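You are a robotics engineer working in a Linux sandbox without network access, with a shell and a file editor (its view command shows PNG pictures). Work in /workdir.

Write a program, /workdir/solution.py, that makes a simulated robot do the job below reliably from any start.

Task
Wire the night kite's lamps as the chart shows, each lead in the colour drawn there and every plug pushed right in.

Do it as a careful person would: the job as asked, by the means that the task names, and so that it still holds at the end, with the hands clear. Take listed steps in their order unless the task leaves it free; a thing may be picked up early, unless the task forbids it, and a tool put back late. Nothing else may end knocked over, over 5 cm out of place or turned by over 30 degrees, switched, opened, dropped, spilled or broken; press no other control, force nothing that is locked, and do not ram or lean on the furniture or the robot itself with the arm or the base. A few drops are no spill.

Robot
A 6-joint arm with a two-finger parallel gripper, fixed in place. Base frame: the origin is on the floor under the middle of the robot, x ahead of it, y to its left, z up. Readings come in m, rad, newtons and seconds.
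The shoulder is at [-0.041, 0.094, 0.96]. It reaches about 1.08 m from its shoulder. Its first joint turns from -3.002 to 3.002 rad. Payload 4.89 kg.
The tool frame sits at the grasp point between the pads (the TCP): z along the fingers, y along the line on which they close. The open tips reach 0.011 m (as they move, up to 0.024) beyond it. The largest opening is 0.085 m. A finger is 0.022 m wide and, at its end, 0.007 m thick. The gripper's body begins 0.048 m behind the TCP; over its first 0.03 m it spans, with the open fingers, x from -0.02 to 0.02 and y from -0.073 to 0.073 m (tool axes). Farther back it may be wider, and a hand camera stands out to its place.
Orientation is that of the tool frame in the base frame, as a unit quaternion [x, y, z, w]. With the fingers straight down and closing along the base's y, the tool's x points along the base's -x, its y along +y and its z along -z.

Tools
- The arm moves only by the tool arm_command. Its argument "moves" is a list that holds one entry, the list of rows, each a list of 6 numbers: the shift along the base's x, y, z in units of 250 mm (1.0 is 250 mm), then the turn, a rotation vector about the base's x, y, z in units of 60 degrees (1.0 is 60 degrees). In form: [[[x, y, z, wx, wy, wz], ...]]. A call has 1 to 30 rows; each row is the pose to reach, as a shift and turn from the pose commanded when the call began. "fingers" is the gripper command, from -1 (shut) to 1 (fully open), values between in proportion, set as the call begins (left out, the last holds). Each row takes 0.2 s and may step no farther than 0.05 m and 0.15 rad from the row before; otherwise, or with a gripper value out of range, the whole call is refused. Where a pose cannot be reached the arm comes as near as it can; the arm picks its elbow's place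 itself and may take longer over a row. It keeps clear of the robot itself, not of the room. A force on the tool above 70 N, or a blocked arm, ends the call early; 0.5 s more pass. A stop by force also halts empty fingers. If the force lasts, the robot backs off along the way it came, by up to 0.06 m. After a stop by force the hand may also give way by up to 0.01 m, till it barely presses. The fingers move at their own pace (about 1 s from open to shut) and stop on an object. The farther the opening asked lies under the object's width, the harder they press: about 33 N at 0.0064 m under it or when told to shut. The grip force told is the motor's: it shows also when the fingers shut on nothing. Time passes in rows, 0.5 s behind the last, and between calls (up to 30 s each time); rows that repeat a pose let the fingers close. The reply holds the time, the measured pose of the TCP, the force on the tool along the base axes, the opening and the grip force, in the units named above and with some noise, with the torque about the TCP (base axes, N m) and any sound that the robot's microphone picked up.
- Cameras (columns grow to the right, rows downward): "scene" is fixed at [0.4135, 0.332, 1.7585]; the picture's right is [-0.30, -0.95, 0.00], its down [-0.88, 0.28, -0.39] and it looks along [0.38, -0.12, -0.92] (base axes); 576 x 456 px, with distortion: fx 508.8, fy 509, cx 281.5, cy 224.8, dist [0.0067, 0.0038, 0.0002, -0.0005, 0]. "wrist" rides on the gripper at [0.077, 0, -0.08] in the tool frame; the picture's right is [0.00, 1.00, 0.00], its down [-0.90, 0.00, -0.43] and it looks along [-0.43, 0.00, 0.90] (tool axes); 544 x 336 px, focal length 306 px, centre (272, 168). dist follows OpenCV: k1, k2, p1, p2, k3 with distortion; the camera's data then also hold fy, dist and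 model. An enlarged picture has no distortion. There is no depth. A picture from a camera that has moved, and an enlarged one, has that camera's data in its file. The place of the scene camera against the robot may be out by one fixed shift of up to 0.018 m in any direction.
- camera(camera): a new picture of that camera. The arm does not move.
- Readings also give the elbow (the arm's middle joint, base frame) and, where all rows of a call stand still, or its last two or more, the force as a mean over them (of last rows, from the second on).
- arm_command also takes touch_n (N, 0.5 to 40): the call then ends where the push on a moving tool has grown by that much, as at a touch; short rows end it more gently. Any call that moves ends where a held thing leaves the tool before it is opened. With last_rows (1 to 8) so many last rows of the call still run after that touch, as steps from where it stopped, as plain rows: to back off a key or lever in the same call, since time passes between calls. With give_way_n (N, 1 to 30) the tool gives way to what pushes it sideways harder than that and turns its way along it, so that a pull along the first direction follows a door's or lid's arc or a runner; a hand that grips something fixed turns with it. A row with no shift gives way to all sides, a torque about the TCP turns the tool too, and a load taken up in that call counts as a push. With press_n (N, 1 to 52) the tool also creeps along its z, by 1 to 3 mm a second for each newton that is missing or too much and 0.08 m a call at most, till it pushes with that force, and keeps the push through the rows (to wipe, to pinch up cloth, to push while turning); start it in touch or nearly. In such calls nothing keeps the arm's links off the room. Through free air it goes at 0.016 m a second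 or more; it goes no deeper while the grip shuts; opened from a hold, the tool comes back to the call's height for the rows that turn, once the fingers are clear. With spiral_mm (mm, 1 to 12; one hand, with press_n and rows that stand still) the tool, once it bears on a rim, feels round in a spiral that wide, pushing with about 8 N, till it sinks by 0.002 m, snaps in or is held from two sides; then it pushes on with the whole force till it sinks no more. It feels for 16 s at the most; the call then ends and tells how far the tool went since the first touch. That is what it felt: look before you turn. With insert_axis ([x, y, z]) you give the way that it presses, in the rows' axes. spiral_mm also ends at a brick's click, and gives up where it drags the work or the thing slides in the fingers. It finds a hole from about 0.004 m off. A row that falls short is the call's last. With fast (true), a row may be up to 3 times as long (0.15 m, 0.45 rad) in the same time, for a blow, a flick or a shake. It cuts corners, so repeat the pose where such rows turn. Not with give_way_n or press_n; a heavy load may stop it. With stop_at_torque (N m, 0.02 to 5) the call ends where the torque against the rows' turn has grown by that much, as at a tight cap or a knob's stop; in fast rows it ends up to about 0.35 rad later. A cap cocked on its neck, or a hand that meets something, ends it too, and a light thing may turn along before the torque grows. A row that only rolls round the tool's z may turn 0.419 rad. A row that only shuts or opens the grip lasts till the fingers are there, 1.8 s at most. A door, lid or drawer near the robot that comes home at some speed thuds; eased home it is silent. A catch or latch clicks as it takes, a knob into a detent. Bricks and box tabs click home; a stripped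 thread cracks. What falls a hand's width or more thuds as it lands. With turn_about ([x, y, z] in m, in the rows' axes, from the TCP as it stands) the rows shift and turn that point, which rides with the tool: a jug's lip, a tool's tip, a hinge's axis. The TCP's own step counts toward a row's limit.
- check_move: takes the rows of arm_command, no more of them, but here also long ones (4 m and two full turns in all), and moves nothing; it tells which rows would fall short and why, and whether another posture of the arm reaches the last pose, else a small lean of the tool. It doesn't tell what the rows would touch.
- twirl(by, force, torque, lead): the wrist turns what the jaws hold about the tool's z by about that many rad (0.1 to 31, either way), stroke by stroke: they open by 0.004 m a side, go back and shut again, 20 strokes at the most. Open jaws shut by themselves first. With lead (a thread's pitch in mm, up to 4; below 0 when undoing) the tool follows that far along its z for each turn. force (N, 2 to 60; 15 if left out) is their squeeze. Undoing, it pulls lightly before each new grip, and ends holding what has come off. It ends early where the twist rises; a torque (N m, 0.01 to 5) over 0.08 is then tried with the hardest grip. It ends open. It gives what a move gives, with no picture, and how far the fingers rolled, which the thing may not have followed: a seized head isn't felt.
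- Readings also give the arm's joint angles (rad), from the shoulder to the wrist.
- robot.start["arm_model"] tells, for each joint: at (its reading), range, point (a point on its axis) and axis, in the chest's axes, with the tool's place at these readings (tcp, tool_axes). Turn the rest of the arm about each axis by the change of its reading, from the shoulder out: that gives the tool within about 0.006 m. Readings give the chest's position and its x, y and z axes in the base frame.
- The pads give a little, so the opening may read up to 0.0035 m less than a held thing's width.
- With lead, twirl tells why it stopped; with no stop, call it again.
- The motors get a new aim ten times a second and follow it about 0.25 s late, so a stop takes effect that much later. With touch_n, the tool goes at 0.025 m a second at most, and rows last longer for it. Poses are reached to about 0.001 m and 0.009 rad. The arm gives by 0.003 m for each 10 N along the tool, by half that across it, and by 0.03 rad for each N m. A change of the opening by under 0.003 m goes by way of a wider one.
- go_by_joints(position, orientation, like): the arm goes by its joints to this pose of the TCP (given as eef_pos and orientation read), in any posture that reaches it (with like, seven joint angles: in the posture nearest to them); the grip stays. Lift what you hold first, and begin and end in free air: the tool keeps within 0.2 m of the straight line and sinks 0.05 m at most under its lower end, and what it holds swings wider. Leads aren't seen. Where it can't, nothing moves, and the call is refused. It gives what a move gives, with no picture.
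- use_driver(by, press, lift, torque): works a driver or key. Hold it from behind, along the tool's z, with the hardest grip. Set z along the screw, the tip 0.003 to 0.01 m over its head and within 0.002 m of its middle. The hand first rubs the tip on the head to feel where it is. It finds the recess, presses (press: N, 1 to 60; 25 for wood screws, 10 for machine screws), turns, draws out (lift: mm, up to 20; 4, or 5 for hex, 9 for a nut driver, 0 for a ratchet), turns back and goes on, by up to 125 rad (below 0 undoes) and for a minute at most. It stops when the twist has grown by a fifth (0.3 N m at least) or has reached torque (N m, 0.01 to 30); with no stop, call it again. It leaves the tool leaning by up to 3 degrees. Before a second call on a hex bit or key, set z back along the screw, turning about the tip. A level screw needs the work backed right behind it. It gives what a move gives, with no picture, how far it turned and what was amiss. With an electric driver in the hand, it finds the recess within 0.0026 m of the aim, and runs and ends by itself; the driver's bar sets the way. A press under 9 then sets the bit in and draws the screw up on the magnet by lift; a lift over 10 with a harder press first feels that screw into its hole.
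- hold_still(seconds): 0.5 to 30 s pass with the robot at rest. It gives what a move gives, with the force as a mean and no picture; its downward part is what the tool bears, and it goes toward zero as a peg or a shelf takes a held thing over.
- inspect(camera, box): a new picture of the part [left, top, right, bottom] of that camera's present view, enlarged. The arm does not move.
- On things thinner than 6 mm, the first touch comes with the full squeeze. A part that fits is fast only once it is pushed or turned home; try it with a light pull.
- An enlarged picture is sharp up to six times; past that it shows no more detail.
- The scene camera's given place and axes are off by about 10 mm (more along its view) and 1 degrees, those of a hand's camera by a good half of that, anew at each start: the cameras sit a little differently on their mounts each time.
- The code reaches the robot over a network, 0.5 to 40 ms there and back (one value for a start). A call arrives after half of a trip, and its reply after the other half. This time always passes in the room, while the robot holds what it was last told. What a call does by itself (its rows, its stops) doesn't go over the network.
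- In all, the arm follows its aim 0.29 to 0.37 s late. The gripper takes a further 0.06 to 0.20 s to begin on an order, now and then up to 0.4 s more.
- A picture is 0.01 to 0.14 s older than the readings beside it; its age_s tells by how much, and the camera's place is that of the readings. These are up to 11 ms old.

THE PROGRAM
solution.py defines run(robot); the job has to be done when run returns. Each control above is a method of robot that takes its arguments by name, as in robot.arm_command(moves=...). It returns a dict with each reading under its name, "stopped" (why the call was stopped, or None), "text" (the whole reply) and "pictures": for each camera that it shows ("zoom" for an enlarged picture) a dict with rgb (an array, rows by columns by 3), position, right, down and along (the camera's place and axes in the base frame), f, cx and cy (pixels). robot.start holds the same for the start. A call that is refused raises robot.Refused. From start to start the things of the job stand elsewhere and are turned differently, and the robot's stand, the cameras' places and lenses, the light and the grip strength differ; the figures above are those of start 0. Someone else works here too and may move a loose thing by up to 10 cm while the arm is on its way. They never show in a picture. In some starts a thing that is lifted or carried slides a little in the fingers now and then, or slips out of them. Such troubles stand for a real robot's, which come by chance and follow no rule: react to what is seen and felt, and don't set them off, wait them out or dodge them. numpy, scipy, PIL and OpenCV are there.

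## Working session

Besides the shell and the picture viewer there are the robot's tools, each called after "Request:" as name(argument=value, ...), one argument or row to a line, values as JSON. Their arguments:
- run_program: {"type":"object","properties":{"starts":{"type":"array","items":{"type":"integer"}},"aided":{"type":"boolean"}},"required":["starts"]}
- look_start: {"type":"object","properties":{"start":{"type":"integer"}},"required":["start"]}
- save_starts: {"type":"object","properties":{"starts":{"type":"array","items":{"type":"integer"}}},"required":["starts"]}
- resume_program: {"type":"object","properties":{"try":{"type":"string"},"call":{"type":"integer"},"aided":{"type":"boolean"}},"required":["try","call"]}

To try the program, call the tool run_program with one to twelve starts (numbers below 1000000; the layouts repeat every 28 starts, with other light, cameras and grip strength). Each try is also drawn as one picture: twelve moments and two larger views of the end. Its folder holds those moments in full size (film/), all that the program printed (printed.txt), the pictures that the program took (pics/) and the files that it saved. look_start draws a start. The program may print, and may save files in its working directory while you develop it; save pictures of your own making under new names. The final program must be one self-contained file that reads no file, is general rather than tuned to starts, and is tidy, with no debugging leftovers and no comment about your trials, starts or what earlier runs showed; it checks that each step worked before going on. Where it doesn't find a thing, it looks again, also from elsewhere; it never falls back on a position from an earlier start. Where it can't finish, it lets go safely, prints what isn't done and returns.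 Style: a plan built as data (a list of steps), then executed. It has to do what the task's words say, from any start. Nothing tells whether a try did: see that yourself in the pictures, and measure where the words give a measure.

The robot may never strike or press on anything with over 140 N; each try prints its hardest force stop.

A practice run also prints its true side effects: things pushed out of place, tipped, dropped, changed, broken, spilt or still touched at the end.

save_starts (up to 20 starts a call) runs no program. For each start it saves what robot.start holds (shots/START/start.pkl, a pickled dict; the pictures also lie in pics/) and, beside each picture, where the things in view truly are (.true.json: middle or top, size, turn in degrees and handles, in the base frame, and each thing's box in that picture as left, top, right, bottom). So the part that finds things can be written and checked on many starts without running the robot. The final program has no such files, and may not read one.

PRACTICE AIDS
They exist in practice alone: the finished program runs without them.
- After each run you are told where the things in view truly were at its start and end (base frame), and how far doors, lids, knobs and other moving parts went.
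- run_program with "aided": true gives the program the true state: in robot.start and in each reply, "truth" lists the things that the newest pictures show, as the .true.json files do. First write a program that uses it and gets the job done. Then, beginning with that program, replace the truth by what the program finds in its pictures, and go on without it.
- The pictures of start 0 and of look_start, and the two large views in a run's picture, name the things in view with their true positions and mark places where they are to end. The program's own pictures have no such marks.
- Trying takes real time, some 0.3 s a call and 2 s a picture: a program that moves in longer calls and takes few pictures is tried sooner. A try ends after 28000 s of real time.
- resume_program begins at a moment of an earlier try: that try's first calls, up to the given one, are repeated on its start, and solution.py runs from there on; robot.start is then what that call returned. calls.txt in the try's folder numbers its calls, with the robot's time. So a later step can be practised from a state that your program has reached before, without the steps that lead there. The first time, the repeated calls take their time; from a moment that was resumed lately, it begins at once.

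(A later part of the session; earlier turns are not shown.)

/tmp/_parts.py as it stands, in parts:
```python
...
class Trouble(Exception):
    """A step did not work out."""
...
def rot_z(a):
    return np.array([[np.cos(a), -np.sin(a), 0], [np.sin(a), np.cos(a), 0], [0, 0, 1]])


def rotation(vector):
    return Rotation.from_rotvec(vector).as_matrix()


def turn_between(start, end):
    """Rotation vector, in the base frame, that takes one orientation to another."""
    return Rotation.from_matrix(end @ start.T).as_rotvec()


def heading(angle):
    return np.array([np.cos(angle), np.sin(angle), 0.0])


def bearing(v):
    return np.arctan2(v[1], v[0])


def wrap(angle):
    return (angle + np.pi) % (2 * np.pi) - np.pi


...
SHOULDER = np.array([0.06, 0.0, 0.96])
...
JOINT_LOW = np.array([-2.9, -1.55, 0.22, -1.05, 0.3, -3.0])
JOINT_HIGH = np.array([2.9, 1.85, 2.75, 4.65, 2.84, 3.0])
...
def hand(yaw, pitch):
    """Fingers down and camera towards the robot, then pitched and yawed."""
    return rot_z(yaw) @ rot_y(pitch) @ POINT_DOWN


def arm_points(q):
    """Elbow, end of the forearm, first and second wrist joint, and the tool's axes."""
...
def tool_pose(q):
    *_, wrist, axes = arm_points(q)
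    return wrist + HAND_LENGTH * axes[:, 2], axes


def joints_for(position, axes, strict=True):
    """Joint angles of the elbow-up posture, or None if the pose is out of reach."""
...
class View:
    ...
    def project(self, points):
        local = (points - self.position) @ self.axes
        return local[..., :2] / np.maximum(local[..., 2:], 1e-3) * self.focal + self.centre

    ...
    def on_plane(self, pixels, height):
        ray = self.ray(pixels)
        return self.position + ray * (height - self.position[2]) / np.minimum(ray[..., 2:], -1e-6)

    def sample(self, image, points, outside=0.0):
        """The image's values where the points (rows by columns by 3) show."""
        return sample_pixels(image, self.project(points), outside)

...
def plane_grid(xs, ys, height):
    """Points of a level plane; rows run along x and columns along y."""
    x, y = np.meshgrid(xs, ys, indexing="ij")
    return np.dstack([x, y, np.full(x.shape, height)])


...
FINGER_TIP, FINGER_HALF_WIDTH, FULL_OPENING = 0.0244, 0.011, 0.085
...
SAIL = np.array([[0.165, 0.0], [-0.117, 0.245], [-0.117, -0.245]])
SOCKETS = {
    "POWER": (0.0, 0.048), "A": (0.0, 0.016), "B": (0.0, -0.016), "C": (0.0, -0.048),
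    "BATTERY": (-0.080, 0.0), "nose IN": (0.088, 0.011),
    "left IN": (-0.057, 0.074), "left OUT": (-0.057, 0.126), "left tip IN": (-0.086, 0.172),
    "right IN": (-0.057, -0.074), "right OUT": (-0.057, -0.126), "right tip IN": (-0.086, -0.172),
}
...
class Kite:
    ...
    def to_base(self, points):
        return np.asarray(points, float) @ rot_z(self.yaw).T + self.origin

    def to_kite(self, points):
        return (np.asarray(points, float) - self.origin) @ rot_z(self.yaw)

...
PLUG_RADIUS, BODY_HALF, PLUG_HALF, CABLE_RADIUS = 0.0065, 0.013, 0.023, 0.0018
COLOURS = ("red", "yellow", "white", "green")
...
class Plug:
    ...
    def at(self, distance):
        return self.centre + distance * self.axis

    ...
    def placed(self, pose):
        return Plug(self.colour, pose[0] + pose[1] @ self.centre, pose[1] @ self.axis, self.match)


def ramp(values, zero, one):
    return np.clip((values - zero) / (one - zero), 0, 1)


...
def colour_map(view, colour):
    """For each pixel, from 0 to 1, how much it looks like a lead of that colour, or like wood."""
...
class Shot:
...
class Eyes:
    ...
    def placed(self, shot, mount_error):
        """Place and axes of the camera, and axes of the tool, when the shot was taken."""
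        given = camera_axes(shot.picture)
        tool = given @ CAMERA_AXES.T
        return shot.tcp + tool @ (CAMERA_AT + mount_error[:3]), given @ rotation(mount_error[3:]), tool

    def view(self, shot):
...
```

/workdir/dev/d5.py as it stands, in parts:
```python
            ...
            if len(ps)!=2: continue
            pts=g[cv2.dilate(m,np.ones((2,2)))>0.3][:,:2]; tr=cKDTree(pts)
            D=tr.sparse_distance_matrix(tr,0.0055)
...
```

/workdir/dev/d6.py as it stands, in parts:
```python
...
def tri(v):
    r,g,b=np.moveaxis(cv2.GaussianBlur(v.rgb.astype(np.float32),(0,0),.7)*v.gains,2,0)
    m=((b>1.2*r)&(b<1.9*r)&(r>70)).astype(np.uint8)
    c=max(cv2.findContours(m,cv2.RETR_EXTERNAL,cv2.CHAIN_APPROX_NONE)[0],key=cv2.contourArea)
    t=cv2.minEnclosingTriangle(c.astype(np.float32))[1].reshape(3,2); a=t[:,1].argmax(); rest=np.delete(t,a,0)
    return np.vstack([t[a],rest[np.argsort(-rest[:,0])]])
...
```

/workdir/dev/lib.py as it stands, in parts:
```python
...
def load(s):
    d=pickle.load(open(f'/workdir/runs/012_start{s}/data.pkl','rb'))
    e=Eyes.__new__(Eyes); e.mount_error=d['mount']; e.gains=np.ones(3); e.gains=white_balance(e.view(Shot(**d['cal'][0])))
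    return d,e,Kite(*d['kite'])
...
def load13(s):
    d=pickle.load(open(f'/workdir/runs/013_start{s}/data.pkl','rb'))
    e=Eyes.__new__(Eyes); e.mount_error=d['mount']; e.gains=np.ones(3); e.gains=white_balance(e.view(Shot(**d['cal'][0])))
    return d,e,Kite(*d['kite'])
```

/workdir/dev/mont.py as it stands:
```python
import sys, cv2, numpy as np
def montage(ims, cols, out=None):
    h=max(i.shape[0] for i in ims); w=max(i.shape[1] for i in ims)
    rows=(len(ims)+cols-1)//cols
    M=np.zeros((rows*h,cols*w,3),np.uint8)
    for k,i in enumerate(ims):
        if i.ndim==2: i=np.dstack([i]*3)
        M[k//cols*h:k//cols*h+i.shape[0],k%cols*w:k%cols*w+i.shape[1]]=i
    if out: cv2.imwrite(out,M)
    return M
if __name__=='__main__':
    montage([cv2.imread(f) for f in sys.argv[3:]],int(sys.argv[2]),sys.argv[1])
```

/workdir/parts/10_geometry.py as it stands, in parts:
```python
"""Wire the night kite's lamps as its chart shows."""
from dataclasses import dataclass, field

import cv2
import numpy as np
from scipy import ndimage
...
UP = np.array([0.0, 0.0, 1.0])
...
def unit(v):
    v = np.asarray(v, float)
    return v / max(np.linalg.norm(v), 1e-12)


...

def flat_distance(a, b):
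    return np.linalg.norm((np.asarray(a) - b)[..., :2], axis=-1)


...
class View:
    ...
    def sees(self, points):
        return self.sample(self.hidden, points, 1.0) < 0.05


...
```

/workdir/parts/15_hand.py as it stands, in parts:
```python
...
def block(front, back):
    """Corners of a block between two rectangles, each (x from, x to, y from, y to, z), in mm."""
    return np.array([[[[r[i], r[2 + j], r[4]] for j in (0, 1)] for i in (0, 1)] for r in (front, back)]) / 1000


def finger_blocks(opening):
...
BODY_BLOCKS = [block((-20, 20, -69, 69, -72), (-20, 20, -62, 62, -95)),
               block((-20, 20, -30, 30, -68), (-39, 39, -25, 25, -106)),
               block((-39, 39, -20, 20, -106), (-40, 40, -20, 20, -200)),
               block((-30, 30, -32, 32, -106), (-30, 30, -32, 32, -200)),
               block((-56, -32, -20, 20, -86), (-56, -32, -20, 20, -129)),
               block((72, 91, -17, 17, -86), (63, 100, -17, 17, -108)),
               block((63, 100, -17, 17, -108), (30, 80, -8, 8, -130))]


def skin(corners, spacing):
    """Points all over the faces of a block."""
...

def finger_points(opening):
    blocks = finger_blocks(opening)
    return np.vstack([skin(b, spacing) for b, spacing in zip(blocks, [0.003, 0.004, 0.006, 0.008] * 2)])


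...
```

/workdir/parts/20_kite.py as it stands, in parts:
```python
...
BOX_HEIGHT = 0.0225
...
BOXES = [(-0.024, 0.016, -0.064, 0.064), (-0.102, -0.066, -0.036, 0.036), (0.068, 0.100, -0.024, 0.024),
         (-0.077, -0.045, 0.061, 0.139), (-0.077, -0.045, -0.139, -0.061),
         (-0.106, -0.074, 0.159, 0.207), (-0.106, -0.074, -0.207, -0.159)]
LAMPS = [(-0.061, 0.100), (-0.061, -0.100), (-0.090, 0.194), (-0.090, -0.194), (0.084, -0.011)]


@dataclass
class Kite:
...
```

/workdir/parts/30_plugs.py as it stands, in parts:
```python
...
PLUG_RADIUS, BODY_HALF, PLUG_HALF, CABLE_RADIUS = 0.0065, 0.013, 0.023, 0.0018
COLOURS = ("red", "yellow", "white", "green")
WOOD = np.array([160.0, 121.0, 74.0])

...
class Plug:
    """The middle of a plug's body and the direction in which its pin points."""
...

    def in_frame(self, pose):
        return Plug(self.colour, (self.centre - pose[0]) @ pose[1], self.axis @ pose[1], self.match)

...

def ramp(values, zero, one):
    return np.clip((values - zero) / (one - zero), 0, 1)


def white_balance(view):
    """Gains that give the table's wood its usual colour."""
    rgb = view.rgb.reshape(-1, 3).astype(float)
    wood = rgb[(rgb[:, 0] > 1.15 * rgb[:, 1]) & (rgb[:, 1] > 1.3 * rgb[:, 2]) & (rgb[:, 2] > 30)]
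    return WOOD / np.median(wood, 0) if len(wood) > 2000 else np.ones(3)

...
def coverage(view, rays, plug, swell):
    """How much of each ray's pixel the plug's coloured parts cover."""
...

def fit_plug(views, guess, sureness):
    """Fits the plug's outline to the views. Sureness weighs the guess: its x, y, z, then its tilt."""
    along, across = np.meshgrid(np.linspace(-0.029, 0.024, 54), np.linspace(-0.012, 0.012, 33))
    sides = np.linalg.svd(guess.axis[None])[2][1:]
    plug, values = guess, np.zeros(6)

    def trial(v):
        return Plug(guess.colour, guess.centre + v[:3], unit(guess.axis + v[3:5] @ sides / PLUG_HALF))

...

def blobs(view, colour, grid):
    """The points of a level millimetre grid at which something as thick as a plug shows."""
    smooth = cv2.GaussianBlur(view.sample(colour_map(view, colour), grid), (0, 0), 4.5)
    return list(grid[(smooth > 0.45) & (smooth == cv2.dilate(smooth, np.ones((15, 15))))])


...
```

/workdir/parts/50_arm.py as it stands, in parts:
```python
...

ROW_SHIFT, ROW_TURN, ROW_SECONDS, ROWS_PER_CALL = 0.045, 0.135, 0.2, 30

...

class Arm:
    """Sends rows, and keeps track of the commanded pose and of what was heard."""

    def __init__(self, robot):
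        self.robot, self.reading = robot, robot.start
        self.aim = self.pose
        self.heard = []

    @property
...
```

```bash
cd /workdir && sed -i 's/    c=max(cv2.findContours(m,/    m=cv2.morphologyEx(cv2.morphologyEx(m,cv2.MORPH_OPEN,np.ones((2,2))),cv2.MORPH_CLOSE,np.ones((9,9))); cv2.imwrite(f"v\/m{s}.png",m*255)\n    c=max(cv2.findContours(m,/' dev/d6.py && sed -i 's/np.ones((2,2))/np.ones((1,1))/' dev/d6.py && python3 dev/d6.py && python3 - <<'E'
exec(open('/workdir/dev/lib.py').read())
for s in (11,13,20,25):
    d,e,k=load13(s); im=d['chart'][0]['picture']['rgb']; print(e.gains, im[115 if s!=11 else 140,195], im[180,190], im[20,200])
E
```

```text
11 [ 0.2494 -0.017 ] [0.0295 0.9294 0.4228 0.3888 0.0953 0.1558 0.1989] 29.987644244312605
20 [ 0.2239 -0.0133] [0.1148 0.4297 0.4066 0.2964 0.0913 0.0893 0.2105] 31.267986401832786
25 [0.1887 0.025 ] [0.1794 0.5261 0.4254 0.3038 0.0318 0.1904 0.2231] 0.9032229003031489
[1.0323 1.0168 0.9867] [137 148 172] [210 206 199] [202 159 100]
[1.0526 1.0708 1.0725] [197 187 177] [200 190 181] [181 138  84]
[0.7692 0.7756 0.7872] [102 102 108] [251 240 226] [234 178 111]
[0.8421 0.8521 0.8605] [238 227 214] [233 223 210] [216 162  98]
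```

```bash
cd /workdir && sed -i 's/(b>1.2\*r)/(b>1.11*r)/' dev/d6.py && python3 dev/d6.py && python3 dev/mont.py v/a.png 3 v/m11.png v/m20.png v/m25.png
```

```text
11 [ 0.2511 -0.0257] [-0.1242  0.5184  0.4259  0.3037  0.031   0.1966  0.2235] 0.5566319439536755
20 [ 0.2267 -0.0339] [0.1822 0.5276 0.4253 0.3038 0.0299 0.1974 0.2267] 0.5642880255546174
25 [0.1886 0.025 ] [0.1783 0.5271 0.4256 0.3039 0.0294 0.1988 0.227 ] 0.6917638036845233
```

View /workdir/v/a.png

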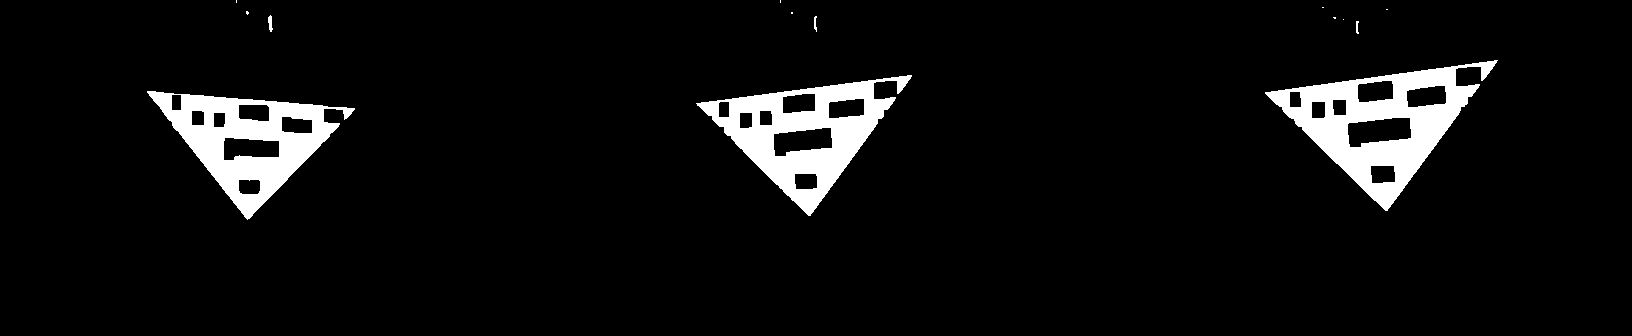

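```bash
cd /workdir && cat > parts/35_chart.py <<'E'


# ---------------------------------------------------------------- the chart

CARD_WIDTH, CARD_HEIGHT, CARD_LEAN = 0.426, 0.304, np.radians(30)
DRAWING_SCALE, DRAWING_ORIGIN = 0.805, 0.124


@dataclass
class Chart:
    """A folded card, placed by the middle of its front foot."""
    foot: np.ndarray
    yaw: float

    def drawn(self, plan):
        """Where points of the kite's plan are drawn on the card."""
        plan = np.asarray(plan, float) * DRAWING_SCALE
        up, left = plan[..., 0] + DRAWING_ORIGIN, plan[..., 1]
        return np.stack([up * np.sin(CARD_LEAN), left, up * np.cos(CARD_LEAN)], -1) @ rot_z(self.yaw).T + self.foot

    def height_at(self, points):
        local = (points - self.foot) @ rot_z(self.yaw)
        half = CARD_HEIGHT * np.sin(CARD_LEAN)
        slope = np.clip(half - np.abs(local[..., 0] - half), 0, None) / np.tan(CARD_LEAN)
        return slope * (np.abs(local[..., 1]) < CARD_WIDTH / 2)


def find_chart(view, kite):
    """The chart's pose from the pale blue sail that is drawn on it, or None."""
    r, _, b = np.moveaxis(cv2.GaussianBlur(view.rgb.astype(np.float32), (0, 0), 0.7) * view.gains, 2, 0)
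    pale = cv2.morphologyEx(np.uint8((b > 1.11 * r) & (b < 1.9 * r) & (r > 70)), cv2.MORPH_CLOSE, np.ones((9, 9)))
    outlines = cv2.findContours(pale, cv2.RETR_EXTERNAL, cv2.CHAIN_APPROX_NONE)[0]
    for outline in sorted(outlines, key=cv2.contourArea, reverse=True)[:3]:
        if cv2.contourArea(outline) < 2000:
            break
        corners = cv2.minEnclosingTriangle(outline.astype(np.float32))[1].reshape(3, 2)

        def misfit(values):
            drawn = view.project(Chart(np.r_[values[:2], kite.table], values[2]).drawn(SAIL))
            return (drawn - corners[np.linalg.norm(drawn[:, None] - corners, axis=2).argmin(1)]).ravel()

        guess = view.on_plane(corners.mean(0), kite.table + 0.09) - 0.05 * heading(kite.yaw)
        fit = least_squares(misfit, [*guess[:2], kite.yaw], x_scale=0.01)
        if np.abs(fit.fun).max() < 0.015 * view.focal[0]:
            return Chart(np.r_[fit.x[:2], kite.table], fit.x[2])
    return None


def read_chart(view, chart):
    """The drawn leads as (colour, socket, socket), or None if the drawing can't be made out."""
    step = 0.001
    xs, ys = np.arange(-0.13, 0.17, step), np.arange(-0.25, 0.25, step)
    card = chart.drawn(plane_grid(xs, ys, 0)[..., :2])
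    inside = cv2.fillPoly(np.zeros(card.shape[:2], np.uint8), [np.int32((SAIL - [xs[0], ys[0]])[:, ::-1] / step)], 1)
    inks = {colour: view.sample(colour_map(view, colour), card) for colour in COLOURS}
    light = (view.sample(view.rgb.astype(np.float32), card) * view.gains).min(2)
    inks["white"] = ramp(light / np.median(light[inside == 0]), 0.7, 0.9) * cv2.erode(inside, np.ones((7, 7)))
    dots = {name: tuple(np.int32(np.round((np.array(place) - [xs[0], ys[0]]) / step))) for name, place in SOCKETS.items()}
    spots = {colour: cv2.dilate(cv2.GaussianBlur(ink, (0, 0), 2), np.ones((3, 3))) for colour, ink in inks.items()}
    leads = []
    for colour in COLOURS:
        names = [name for name, dot in dots.items() if spots[colour][dot] >= max(0.4, *(spot[dot] for spot in spots.values()))]
        for gap in range(3, 21, 2):
            labels = ndimage.label(cv2.dilate(np.uint8(inks[colour] > 0.4), cv2.getStructuringElement(cv2.MORPH_ELLIPSE, (gap, gap))))[0]
            groups = [[name for name in names if labels[dots[name]] == label] for label in {labels[dots[name]] for name in names}]
            if all(len(group) == 2 for group in groups):
                leads += [(colour, *group) for group in groups]
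                break
    return leads if 2 * len(leads) == len(SOCKETS) else None
E
cat > dev/d6.py <<'E'
exec(open('/workdir/dev/lib.py').read())
for s in (11,13,20,25):
    d,e,k=load13(s); v=e.view(Shot(**d['chart'][0])); c=find_chart(v,k); print(k.to_kite(c.foot),c.yaw)
    z=e.view(Shot(**d['chart'][1])); print(read_chart(z,c)); print(read_chart(v,c))
E
python3 dev/d6.py
```

```text
[ 0.252 -0.027  0.   ] -0.11791775214315706
[('red', 'POWER', 'BATTERY'), ('yellow', 'C', 'nose IN'), ('white', 'B', 'right IN'), ('white', 'A', 'left IN'), ('green', 'right OUT', 'right tip IN'), ('green', 'left OUT', 'left tip IN')]
None
[0.2302 0.0387 0.    ] 0.06382534045158689
[('red', 'POWER', 'BATTERY'), ('yellow', 'C', 'nose IN'), ('white', 'B', 'right IN'), ('white', 'A', 'left IN'), ('green', 'right OUT', 'right tip IN'), ('green', 'left OUT', 'left tip IN')]
None
[ 0.2268 -0.034   0.    ] 0.18492277345148042
[('red', 'POWER', 'BATTERY'), ('yellow', 'C', 'nose IN'), ('white', 'A', 'left IN'), ('white', 'B', 'right IN'), ('green', 'right OUT', 'right tip IN'), ('green', 'left OUT', 'left tip IN')]
None
[0.1874 0.0248 0.    ] 0.17828314684173074
[('red', 'POWER', 'BATTERY'), ('yellow', 'C', 'nose IN'), ('white', 'B', 'right IN'), ('white', 'A', 'left IN'), ('green', 'right OUT', 'right tip IN'), ('green', 'left OUT', 'left tip IN')]
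None
```

```bash
cd /workdir
python3 - <<'E'
p='/workdir/parts/30_plugs.py'; s=open(p).read()
a=s.index('def fit_plug'); b=s.index('def blobs')
s=s[:a]+'''def fit_plug(views, guess, sureness, above=UP):
    """Fits the plug's outline to the views.

    Sureness weighs the guess: its shift along, sideways and upwards, then its swing sideways and upwards.
    """
    along, across = np.meshgrid(np.linspace(-0.029, 0.024, 54), np.linspace(-0.012, 0.012, 33))
    normal = guess.normal(above)
    frame = np.array([guess.axis, np.cross(normal, guess.axis), normal])
    plug, values = guess, np.zeros(6)

    def trial(v):
        return Plug(guess.colour, guess.centre + v[:3] @ frame, unit(guess.axis + v[3:5] @ frame[1:] / PLUG_HALF))

    def misfit(v):
        return np.concatenate([coverage(view, rays, trial(v), v[5]) - seen for view, rays, seen in patches] + [v * [*sureness, 2000]])

    for _ in range(2):
        patches = []
        for view in views:
            side = unit(np.cross(plug.axis, plug.centre - view.position))
            points = plug.centre + along[..., None] * plug.axis + across[..., None] * side
            covered = sum(view.sample(colour_map(view, other), points) for other in COLOURS if other not in (plug.colour, "white"))
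            keep = view.sees(points) & (covered < 0.3)
            rays = points[keep] - view.position
            patches.append((view, rays / np.linalg.norm(rays, axis=1, keepdims=True), view.sample(colour_map(view, plug.colour), points)[keep]))
        values = least_squares(misfit, values, x_scale=0.001, max_nfev=15, xtol=1e-3).x
        plug = trial(values)
    model = np.concatenate([coverage(view, rays, plug, values[5]) for view, rays, _ in patches])
    seen = np.concatenate([patch[2] for patch in patches])
    plug.match = np.minimum(model, seen).sum() / max(np.maximum(model, seen).sum(), 400)
    return plug


'''+s[b:]
s=s.replace('''    def in_frame(self, pose):''','''    def normal(self, above=UP):
        """The direction square to the plug that is nearest to above."""
        above = above if abs(above @ self.axis) < 0.95 else np.roll(above, 1)
        return unit(above - (above @ self.axis) * self.axis)

    def in_frame(self, pose):''')
s=s.replace('''WOOD = np''','''LEAD_SPAN = {"red": 0.237, "yellow": 0.25, "white": 0.265, "green": 0.217}
FREE, SURE = 20.0, 50000.0
WOOD = np''')
open(p,'w').write(s)

p='/workdir/parts/15_hand.py'; s=open(p).read()
a=s.index('def finger_points')
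s=s[:a]+'''@lru_cache(maxsize=None)
def hand_points(opening):
    fingers = [skin(corners, spacing) for corners, spacing in zip(finger_blocks(opening), [0.003, 0.004, 0.006, 0.009] * 2)]
    return np.vstack(fingers + [skin(corners, 0.01) for corners in BODY_BLOCKS] + [skin(WRIST_BLOCK, 0.03)])
'''
s=s.replace('''               block((63, 100, -17, 17, -108), (30, 80, -8, 8, -130))]
''','''               block((63, 100, -17, 17, -108), (30, 80, -8, 8, -130))]
WRIST_BLOCK = block((-50, 50, -50, 50, -200), (-50, 50, -50, 50, -300))
''')
open(p,'w').write(s)
p='/workdir/parts/10_geometry.py'; s=open(p).read()
s=s.replace("from dataclasses import dataclass, field\n","from dataclasses import dataclass\nfrom functools import lru_cache\nfrom itertools import product\n")
s=s.replace('''def flat_distance''','''def ramp(values, zero, one):
    return np.clip((values - zero) / (one - zero), 0, 1)


def disc(radius):
    return cv2.getStructuringElement(cv2.MORPH_ELLIPSE, (2 * radius + 1,) * 2)


def flat_distance''')
open(p,'w').write(s)
p='/workdir/parts/30_plugs.py'; s=open(p).read()
s=s.replace('''def ramp(values, zero, one):
    return np.clip((values - zero) / (one - zero), 0, 1)


''','')
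open(p,'w').write(s)
p='/workdir/parts/35_chart.py'; s=open(p).read()
s=s.replace("for gap in range(3, 21, 2):","for gap in range(1, 10):").replace("cv2.getStructuringElement(cv2.MORPH_ELLIPSE, (gap, gap))","disc(gap)")
open(p,'w').write(s)
E
cat > dev/d1.py <<'E'
exec(open('/workdir/dev/lib.py').read())
d,e,k=load(23)
ims=[]
for i in (4,1):
    v=e.view(Shot(**d['cal'][i])); 
    ims.append(v.sample(v.rgb,k.to_base(plane_grid(np.arange(-.13,.18,.0005),np.arange(-.06,.26,.0005),0.003)))[...,::-1])
montage(ims,2,'v/a.png'); print(len(hand_points(0.024)))
E
python3 dev/d1.py
```

```text
3534
```

View /workdir/v/a.png

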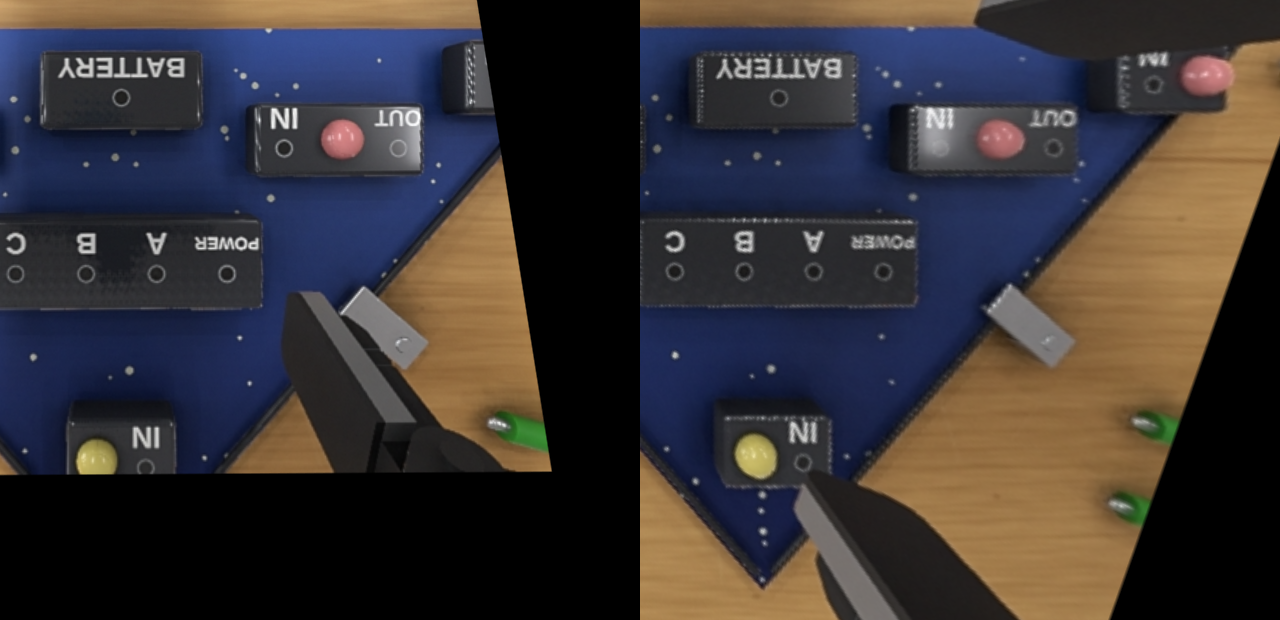

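```bash
cd /workdir && cat > parts/40_world.py <<'E'


# ---------------------------------------------------------------- what stands on the table, as maps of heights

CELL = 0.002
MAP_X, MAP_Y = np.arange(-0.26, 0.56, CELL), np.arange(-0.68, 0.68, CELL)
PLAN = plane_grid(MAP_X, MAP_Y, 0)[..., :2]
SEATED_HEIGHT = BOX_HEIGHT + BODY_HALF
ARCH_HEIGHT = 0.11


def distance_to_segment(points, start, end):
    start, way = np.asarray(start)[:2], (np.asarray(end) - start)[:2]
    share = np.clip((points[..., :2] - start) @ way / max(way @ way, 1e-12), 0, 1)
    return np.linalg.norm(points[..., :2] - start - share[..., None] * way, axis=-1)


def kite_heights():
    x, y = PLAN[..., 0], PLAN[..., 1]
    parts = [0.0012 * cv2.fillPoly(np.zeros(x.shape, np.uint8), [np.int32((SAIL - PLAN[0, 0])[:, ::-1] / CELL)], 1)]
    parts += [0.006 * (distance_to_segment(PLAN, SAIL[0], tip) < 0.004) for tip in SAIL[1:]]
    parts += [0.014 * (distance_to_segment(PLAN, *clamp) < 0.0095) for clamp in CLAMPS]
    parts += [BOX_HEIGHT * ((x > x0) & (x < x1) & (y > y0) & (y < y1)) for x0, x1, y0, y1 in BOXES]
    for lamp in LAMPS:
        dome = LAMP_RADIUS ** 2 - flat_distance(PLAN, lamp) ** 2
        parts.append((BOX_HEIGHT + np.sqrt(np.abs(dome))) * (dome > 0))
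    return np.max(parts, 0).astype(np.float32)


def grown(heights, cells):
    """The map with all that stands up made wider and higher."""
    return cv2.dilate(heights + cells * CELL * np.float32(heights > 0.002), disc(cells))


class Obstacles:
    """Tells what it costs to put the hand somewhere: nothing in free air, endless in something solid."""

    def __init__(self, kite, solid, cables, arches):
        self.kite, self.solid = kite, solid
        self.layers = np.stack([np.maximum(solid, 0.0005), grown(solid, 1), grown(solid, 2), grown(solid, 5),
                                cables, cv2.dilate(cables, disc(2)), arches], -1)
        self.prices = np.array([1e6, 4, 2, 0.7, 5, 1.5, 1])

    def depths(self, points):
        """How deep the points reach into each layer."""
        local = self.kite.to_kite(points)
        rows = np.clip(np.int32((local[:, 0] - MAP_X[0]) / CELL + 0.5), 0, len(MAP_X) - 1)
        columns = np.clip(np.int32((local[:, 1] - MAP_Y[0]) / CELL + 0.5), 0, len(MAP_Y) - 1)
        return (self.layers[rows, columns] - local[:, 2:]).max(0)

    def cost(self, pose, opening, load=np.zeros((0, 3))):
        """The load is given as offsets from the TCP, along the base's axes."""
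        joints = joints_for(*pose)
        if joints is None:
            return np.inf
        wrist = np.array(arm_points(joints)[1:4])[:, None] + 0.065 * np.vstack([np.eye(3), -np.eye(3)])
        points = np.vstack([pose[0] + hand_points(round(opening, 3)) @ pose[1].T, pose[0] + load, *wrist])
        depths = self.depths(points)
        strain = 2 * ramp(joints[2], 0.6, JOINT_LOW[2]) + 2 * ramp(abs(joints[5]), 2.7, JOINT_HIGH[5])
        return np.inf if depths[0] > 0 else self.prices @ (depths > 0) + strain


class World:
    """The kite, the chart, the loose leads as last seen, and the plugs that have been put in."""

    def __init__(self, kite):
        self.kite, self.grid = kite, kite.to_base(plane_grid(MAP_X, MAP_Y, 0))
        self.fittings = kite_heights()
        self.chart = np.zeros_like(self.fittings)
        self.table = np.zeros(self.fittings.shape, bool)
        self.loose = {colour: np.zeros(self.fittings.shape, bool) for colour in COLOURS}
        self.plugged, self.arches = {}, set()

    def cell(self, points):
        index = np.int32((self.kite.to_kite(points)[..., :2] - PLAN[0, 0]) / CELL + 0.5)
        return tuple(np.moveaxis(np.clip(index, 0, [len(MAP_X) - 1, len(MAP_Y) - 1]), -1, 0))

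    def seated(self, socket, colour):
        return Plug(colour, self.kite.socket(socket) + BODY_HALF * UP, -UP)

    def note_table(self, view):
        """Marks the table's bare top; holes in the wood's colour are things that lie on it."""
        wood = view.sample(colour_map(view, "wood"), self.grid) > 0.5
        self.table = cv2.morphologyEx(np.uint8(wood), cv2.MORPH_CLOSE, disc(10)).astype(bool) & (self.chart == 0)

    def note_leads(self, views):
        """Marks what all the views show lying on the table or the sail."""
        points = self.grid + 0.004 * UP
        seen = np.all([view.sees(points) for view in views], 0)
        ground = (self.table | (self.fittings > 0)) & (cv2.dilate(self.fittings, disc(2)) < 0.01)
        for colour in COLOURS:
            shows = np.uint8([view.sample(colour_map(view, colour), points) > 0.3 for view in views])
            found = shows[0].astype(bool) & np.all([cv2.dilate(other, disc(2)) for other in shows], 0)
            self.loose[colour] = np.where(seen, found & ground, self.loose[colour])

    def lead_of(self, plug):
        """The cells of the plug's lead, also beyond other leads that cross it."""
        everything = cv2.dilate(np.uint8(sum(self.loose.values()) > 0), disc(2))
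        labels = ndimage.label(everything)[0]
        return (labels == labels[self.cell(plug.centre)]) & self.loose[plug.colour]

    def lies_free(self, plug, others):
        """Whether the lead shows unbroken from this plug to another."""
        labels = ndimage.label(self.loose[plug.colour], np.ones((3, 3)))[0]
        return any(labels[self.cell(other.centre)] == labels[self.cell(plug.centre)] for other in others if other is not plug)

    def forget(self, colour, cells):
        self.loose[colour] &= ~cells

    def obstacles(self, target=None, also_plugged=()):
        """The target plug is no obstacle to the hand that goes for it."""
        loose = np.uint8(sum(self.loose.values()) > 0)
        if target is not None:
            loose[distance_to_segment(self.grid, target.at(-0.022), target.at(0.018)) < 0.0105] = 0
        solid = np.max([self.fittings, self.chart, 0.0135 * cv2.morphologyEx(loose, cv2.MORPH_OPEN, disc(2))], 0)
        for socket in [*self.plugged, *also_plugged]:
            apart = flat_distance(PLAN, SOCKETS[socket])
            solid = np.maximum(solid, (SEATED_HEIGHT + BODY_HALF) * (apart < 0.007) + 0.015 * (apart < 0.004))
        arches = np.zeros_like(self.fittings)
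        for ends in self.arches:
            arches[distance_to_segment(PLAN, *(SOCKETS[end] for end in ends)) < 0.025] = ARCH_HEIGHT
        return Obstacles(self.kite, np.float32(solid), np.float32(0.0045 * loose), arches)
E
cat > parts/45_planning.py <<'E'


# ---------------------------------------------------------------- choosing grasps and ways

GRIP_AT, HELD_OPENING, RELEASE_OPENING = -0.0055, 0.013, 0.021
STAND_OFF, HOVER, DRAG, HOOK = 0.05, 0.017, 0.03, 0.027
ROW_SHIFT, ROW_TURN, ROWS_PER_CALL = 0.045, 0.135, 30


def straight(start, end):
    """A leg, that is the pose as a function of progress, along a straight line."""
    turn = turn_between(start[1], end[1])
    return lambda s: (start[0] + s * (end[0] - start[0]), rotation(s * turn) @ start[1])


def swept(start, end):
    """A leg on which all joints turn evenly."""
    first, last = joints_for(*start, strict=False), joints_for(*end, strict=False)
    slip = start[0] - tool_pose(first)[0]

    def pose(s):
        position, axes = tool_pose(first + s * (last - first))
        return position + (1 - s) * slip, axes
    return pose


def rows_along(leg, pace=1.0, smooth=False):
    """Poses along a leg, each within one row's step of the one before."""
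    marks = np.linspace(0, 1, 31)
    poses = [leg(s) for s in marks]
    steps = [max(np.linalg.norm(b[0] - a[0]) / ROW_SHIFT, np.linalg.norm(turn_between(a[1], b[1])) / ROW_TURN, 1e-6)
             for a, b in zip(poses, poses[1:])]
    travelled = np.r_[0, np.cumsum(steps)]
    count = int(np.ceil(travelled[-1] / pace * (1.6 if smooth else 1) + (2 if smooth else 0)))
    shares = np.arange(1, count + 1) / count
    if smooth:
        shares = (1 - np.cos(np.pi * shares)) / 2
    return [leg(s) for s in np.interp(shares * travelled[-1], travelled, marks)]


def backed_off(pose, distance=STAND_OFF):
    return pose[0] - distance * pose[1][:, 2], pose[1]


def shifted(pose, shift):
    return pose[0] + shift, pose[1]


def raised(pose, level):
    """The pose lifted to a level at least, and drawn in as far as the arm needs it."""
    position, inward = np.r_[pose[0][:2], max(pose[0][2], level)], -heading(bearing(pose[0] - SHOULDER))
    for pull in np.arange(0, 0.4, 0.01):
        if joints_for(position + pull * inward, pose[1], strict=False)[2] > 0.45:
            break
    return position + pull * inward, pose[1]


def route(obstacles, start, goal, opening, load=np.zeros((0, 3)), **style):
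    """The cheapest of a few ways between two poses, as rows."""
    table = obstacles.kite.table
    middle = (obstacles.kite.to_base([-0.15, 0, 0.36]), swept(start, goal)(0.5)[1])
    ways = [[]] + [vias for level in (table + 0.16, table + 0.3) for vias in (
        [raised(goal, level)], [raised(start, level)], [raised(start, level), raised(goal, level)])]
    best, found = np.inf, None
    for vias in ways + [[raised(start, table + 0.3), raised(middle, 0), raised(goal, table + 0.3)]]:
        stops = [start, *vias, goal]
        rows = [row for a, b in zip(stops, stops[1:]) for row in rows_along(swept(a, b), **style)]
        cost = 0.3 * len(rows) + sum(obstacles.cost(row, opening, load) for row in rows[1:-1])
        if cost < best:
            best, found = cost, rows
        if best < 0.3 * len(rows) + 1:
            break
    if found is None:
        raise Trouble("there is no free way for the hand")
    return found


@dataclass
class Grasp:
    pose: tuple
    opening: float
    held: Plug
    cost: float


def grasp_of(plug, slant, skew, roll, depth, flip):
    """The tool's pose, and the plug as it will then be held; the fingers slant towards the pin."""
    normal = rotation(roll * plug.axis) @ plug.normal()
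    along = rotation(skew * normal) @ plug.axis
    z, x = np.cos(slant) * along - np.sin(slant) * normal, np.sin(slant) * along + np.cos(slant) * normal
    side, upright = np.copysign(1, np.cos(slant)), ramp(np.sin(slant), 0.77, 0.99)
    grip_at = side * GRIP_AT * (1 - upright)
    corner = plug.at(grip_at) - depth * normal - side * FINGER_HALF_WIDTH * upright * along
    pose = corner - FINGER_TIP * z + side * FINGER_HALF_WIDTH * x, np.array([flip * x, flip * np.cross(z, x), z]).T
    return pose, Plug(plug.colour, plug.at(grip_at) - grip_at * along, along).in_frame(pose)


def grasp_choices(plug, to_insert):
    """Ways to grasp a plug, with what speaks against each, the best first."""
    upright = abs(plug.axis[2]) > 0.75
    slants = [(40, 0), (45, 0.3), (35, 1), (49, 1.5)] if to_insert else [(a, abs(a - 90) / 30) for a in range(50, 140, 10)]
    skews = [(0, 0)] if upright else [(a, abs(a) / 10) for a in range(-30, 31, 10)]
    rolls = [(a, 0) for a in range(0, 360, 15)] if upright else [(0, 0)]
    depths, gaps, flips = [(0.0053, 0), (0.004, 1.5), (0.0028, 4)], [(0.025, 0), (0.02, 1.2)], [1] if to_insert else [1, -1]
    return sorted((sum(choice[1] for choice in choices), [choice[0] for choice in choices], flip)
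                  for *choices, flip in product(slants, skews, rolls, depths, gaps, flips))


def choose_grasp(obstacles, plug, to_insert=True, then=lambda pose, held: 0, limit=np.inf):
    """The cheapest grasp under the limit, or None; then tells the cost of going on from a grasp."""
    best = None
    for price, (slant, skew, roll, depth, gap), flip in grasp_choices(plug, to_insert):
        if price >= limit:
            break
        pose, held = grasp_of(plug, *np.radians([slant, skew, roll]), depth, flip)
        opening = gap + abs(skew) * 0.0004
        for part in (lambda: obstacles.cost(pose, opening), lambda: obstacles.cost(backed_off(pose, 0.015), opening) / 3,
                     lambda: obstacles.cost(backed_off(pose), opening) / 3, lambda: then(pose, held)):
            price += part() if price < limit else 0
        if price < limit:
            best, limit = Grasp(pose, opening, held, price), price
    return best


def seat_pose(held, seated, yaw):
    """The tool's pose that puts the held plug home, the fingers pointing along yaw."""
    axes = hand(0, -np.radians(40))
    axis = axes @ held.axis
    axes = rot_z(yaw) @ rotation(unit(np.cross(axis, -UP)) * np.arccos(np.clip(-axis[2], -1, 1))) @ axes
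    return seated.centre - axes @ held.centre, axes


def seat_costs(obstacles, held, seated):
    """What each yaw of the hand costs at a socket."""
    costs = {}
    for yaw in np.radians(np.arange(-130, 131, 10)):
        pose = seat_pose(held, seated, yaw)
        costs[yaw] = obstacles.cost(pose, RELEASE_OPENING) + obstacles.cost(backed_off(pose), RELEASE_OPENING) / 2 + abs(yaw) / 2
    return costs


def choose_yaw(costs, cable_way):
    """Cost and yaw: the fingers should point the way the cable goes, or it may loop round them."""
    return min((cost + 6 * ramp(abs(wrap(yaw - cable_way)), 0.4, 2.0) ** 2 * 3, yaw) for yaw, cost in costs.items())


def landing_distance(colour):
    """How far from the socket the other plug comes to lie when a lead is drawn over the table."""
    return LEAD_SPAN[colour] - 0.09


def hanging_drop(colour):
    """How far the other plug's pin hangs under the middle of an upright plug."""
    return LEAD_SPAN[colour] - 0.082 + PLUG_HALF


def strip_cost(world, start, end):
    """What speaks against drawing a plug along a strip of the table."""
    line = np.linspace(start, end, 24)
    room = cv2.distanceTransform(np.uint8(world.table & (world.fittings == 0) & (world.chart == 0)), cv2.DIST_L2, 3) * CELL
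    free = cv2.distanceTransform(np.uint8(sum(world.loose.values()) == 0), cv2.DIST_L2, 3) * CELL
    room, free = room[world.cell(line)], free[world.cell(line)]
    return 30 * ramp(room, 0.012, 0).mean() + 3 * ramp(room.min(), 0.03, 0.005) + 14 * ramp(free, 0.03, 0.005).mean() + 4 * ramp(free.min(), 0.02, 0.005)


def drape(held, goal, way):
    """The leg that lowers a hanging lead on to the table and draws it to the goal, so that it trails the given way."""
    plug, front = held.placed(goal), heading(bearing(-goal[1][:, 0] * [1, 1, 0] - held.placed(goal).axis))
    return plug, front


def orbit(held, start, goal, anchor):
    """Legs that take a tethered plug round its lead's other end, which stays in front of the fingers."""
    first, last = held.placed(start).centre - anchor, held.placed(goal).centre - anchor
    radius = max(0.065, min(np.hypot(*first[:2]), np.hypot(*last[:2])))
    slack = LEAD_SPAN[held.colour] - 0.105
    level = anchor[2] + min(np.sqrt(max(slack ** 2 - radius ** 2, 0.05 ** 2)), 0.105)
    turning = swept(start, goal)
    yaws = np.unwrap([bearing(turning(s)[1][:, 1]) for s in np.linspace(0, 1, 21)])
    turn = yaws[-1] - yaws[0] + wrap(bearing(last) - bearing(first) - yaws[-1] + yaws[0])

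    def pose(s):
        rise, going, sink = ramp(s, 0, 0.25), ramp(s, 0.12, 0.88), ramp(s, 0.85, 1)
        out = np.interp(s, [0.04, 0.25, 0.6, 0.85], [np.hypot(*first[:2]), radius, radius, np.hypot(*last[:2])])
        centre = anchor + out * heading(bearing(first) + turn * ramp(s, 0.12, 0.85))
        centre[2] = level + (1 - rise) * (first[2] + anchor[2] - level) + sink * (last[2] + anchor[2] - level)
        axes = turning(going)[1]
        return centre - axes @ held.centre, axes
    return pose, abs(turn)
E
python3 - <<'E'
p='/workdir/parts/20_kite.py'; s=open(p).read()
s=s.replace('''(0.084, -0.011)]
''','''(0.084, -0.011)]
LAMP_RADIUS = 0.0095
CLAMPS = [((0.022, 0.119 * side), (0.043, 0.142 * side)) for side in (1, -1)]
''')
open(p,'w').write(s)
p='/workdir/parts/50_arm.py'; s=open(p).read()
a=s.index('ROW_SHIFT, ROW_TURN'); b=s.index('class Arm')
s=s[:a].rstrip('\n')+'\n\n'+s[b:]
open(p,'w').write(s)
E
grep -n "heard\|stopped" runs/011_start0/printed.txt | head -12; head -20 runs/011_start0/calls.txt | cut -c1-220
```

```text
7:go [0.7044 0.256  0.7754] 13 {'touch_n': 16} err [ 0.7 -0.2 13.5] 0.010 F [0.1, 0.3, 1.2] [-0.03, -0.13, 0.0] w 0.0128 33.0 {'heard': 'snap', 'stopped in row 13': "the force on the tool changed by as much as was asked; the commanded pose now lies on the row's line, as far along as the tool got"}
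20:heard: snap
21:stopped in row 13: the force on the tool changed by as much as was asked; the commanded pose now lies on the row's line, as far along as the tool got
38:go [0.7615 0.3137 0.7754] 13 {'touch_n': 16} err [ 0.5  0.4 14.8] 0.004 F [1.2, -0.3, 1.4] [0.0, -0.06, -0.01] w 0.0129 32.9 {'heard': 'snap', 'stopped in row 12': "the force on the tool changed by as much as was asked; the commanded pose now lies on the row's line, as far along as the tool got"}
51:heard: snap
52:stopped in row 12: the force on the tool changed by as much as was asked; the commanded pose now lies on the row's line, as far along as the tool got
57:go [0.6 0.3 0.9] 5 {} err [-0.7 -1.2  1. ] 0.013 F [-0.9, 0.0, 0.4] [0.02, -0.06, -0.01] w 0.0235 0.0 {'heard': 'pop'}
1 4.0 s arm_command
2 5.7 s arm_command
3 5.7 s camera
4 7.0 s arm_command
5 8.1 s arm_command
6 9.2 s arm_command
7 10.3 s arm_command
8 11.6 s arm_command
9 12.7 s arm_command
10 13.8 s arm_command
11 13.8 s camera
12 13.8 s inspect
13 15.2 s arm_command
14 15.2 s inspect
15 16.7 s arm_command
16 16.7 s camera
17 16.8 s inspect
18 18.9 s arm_command
19 18.9 s camera
20 18.9 s inspect
```

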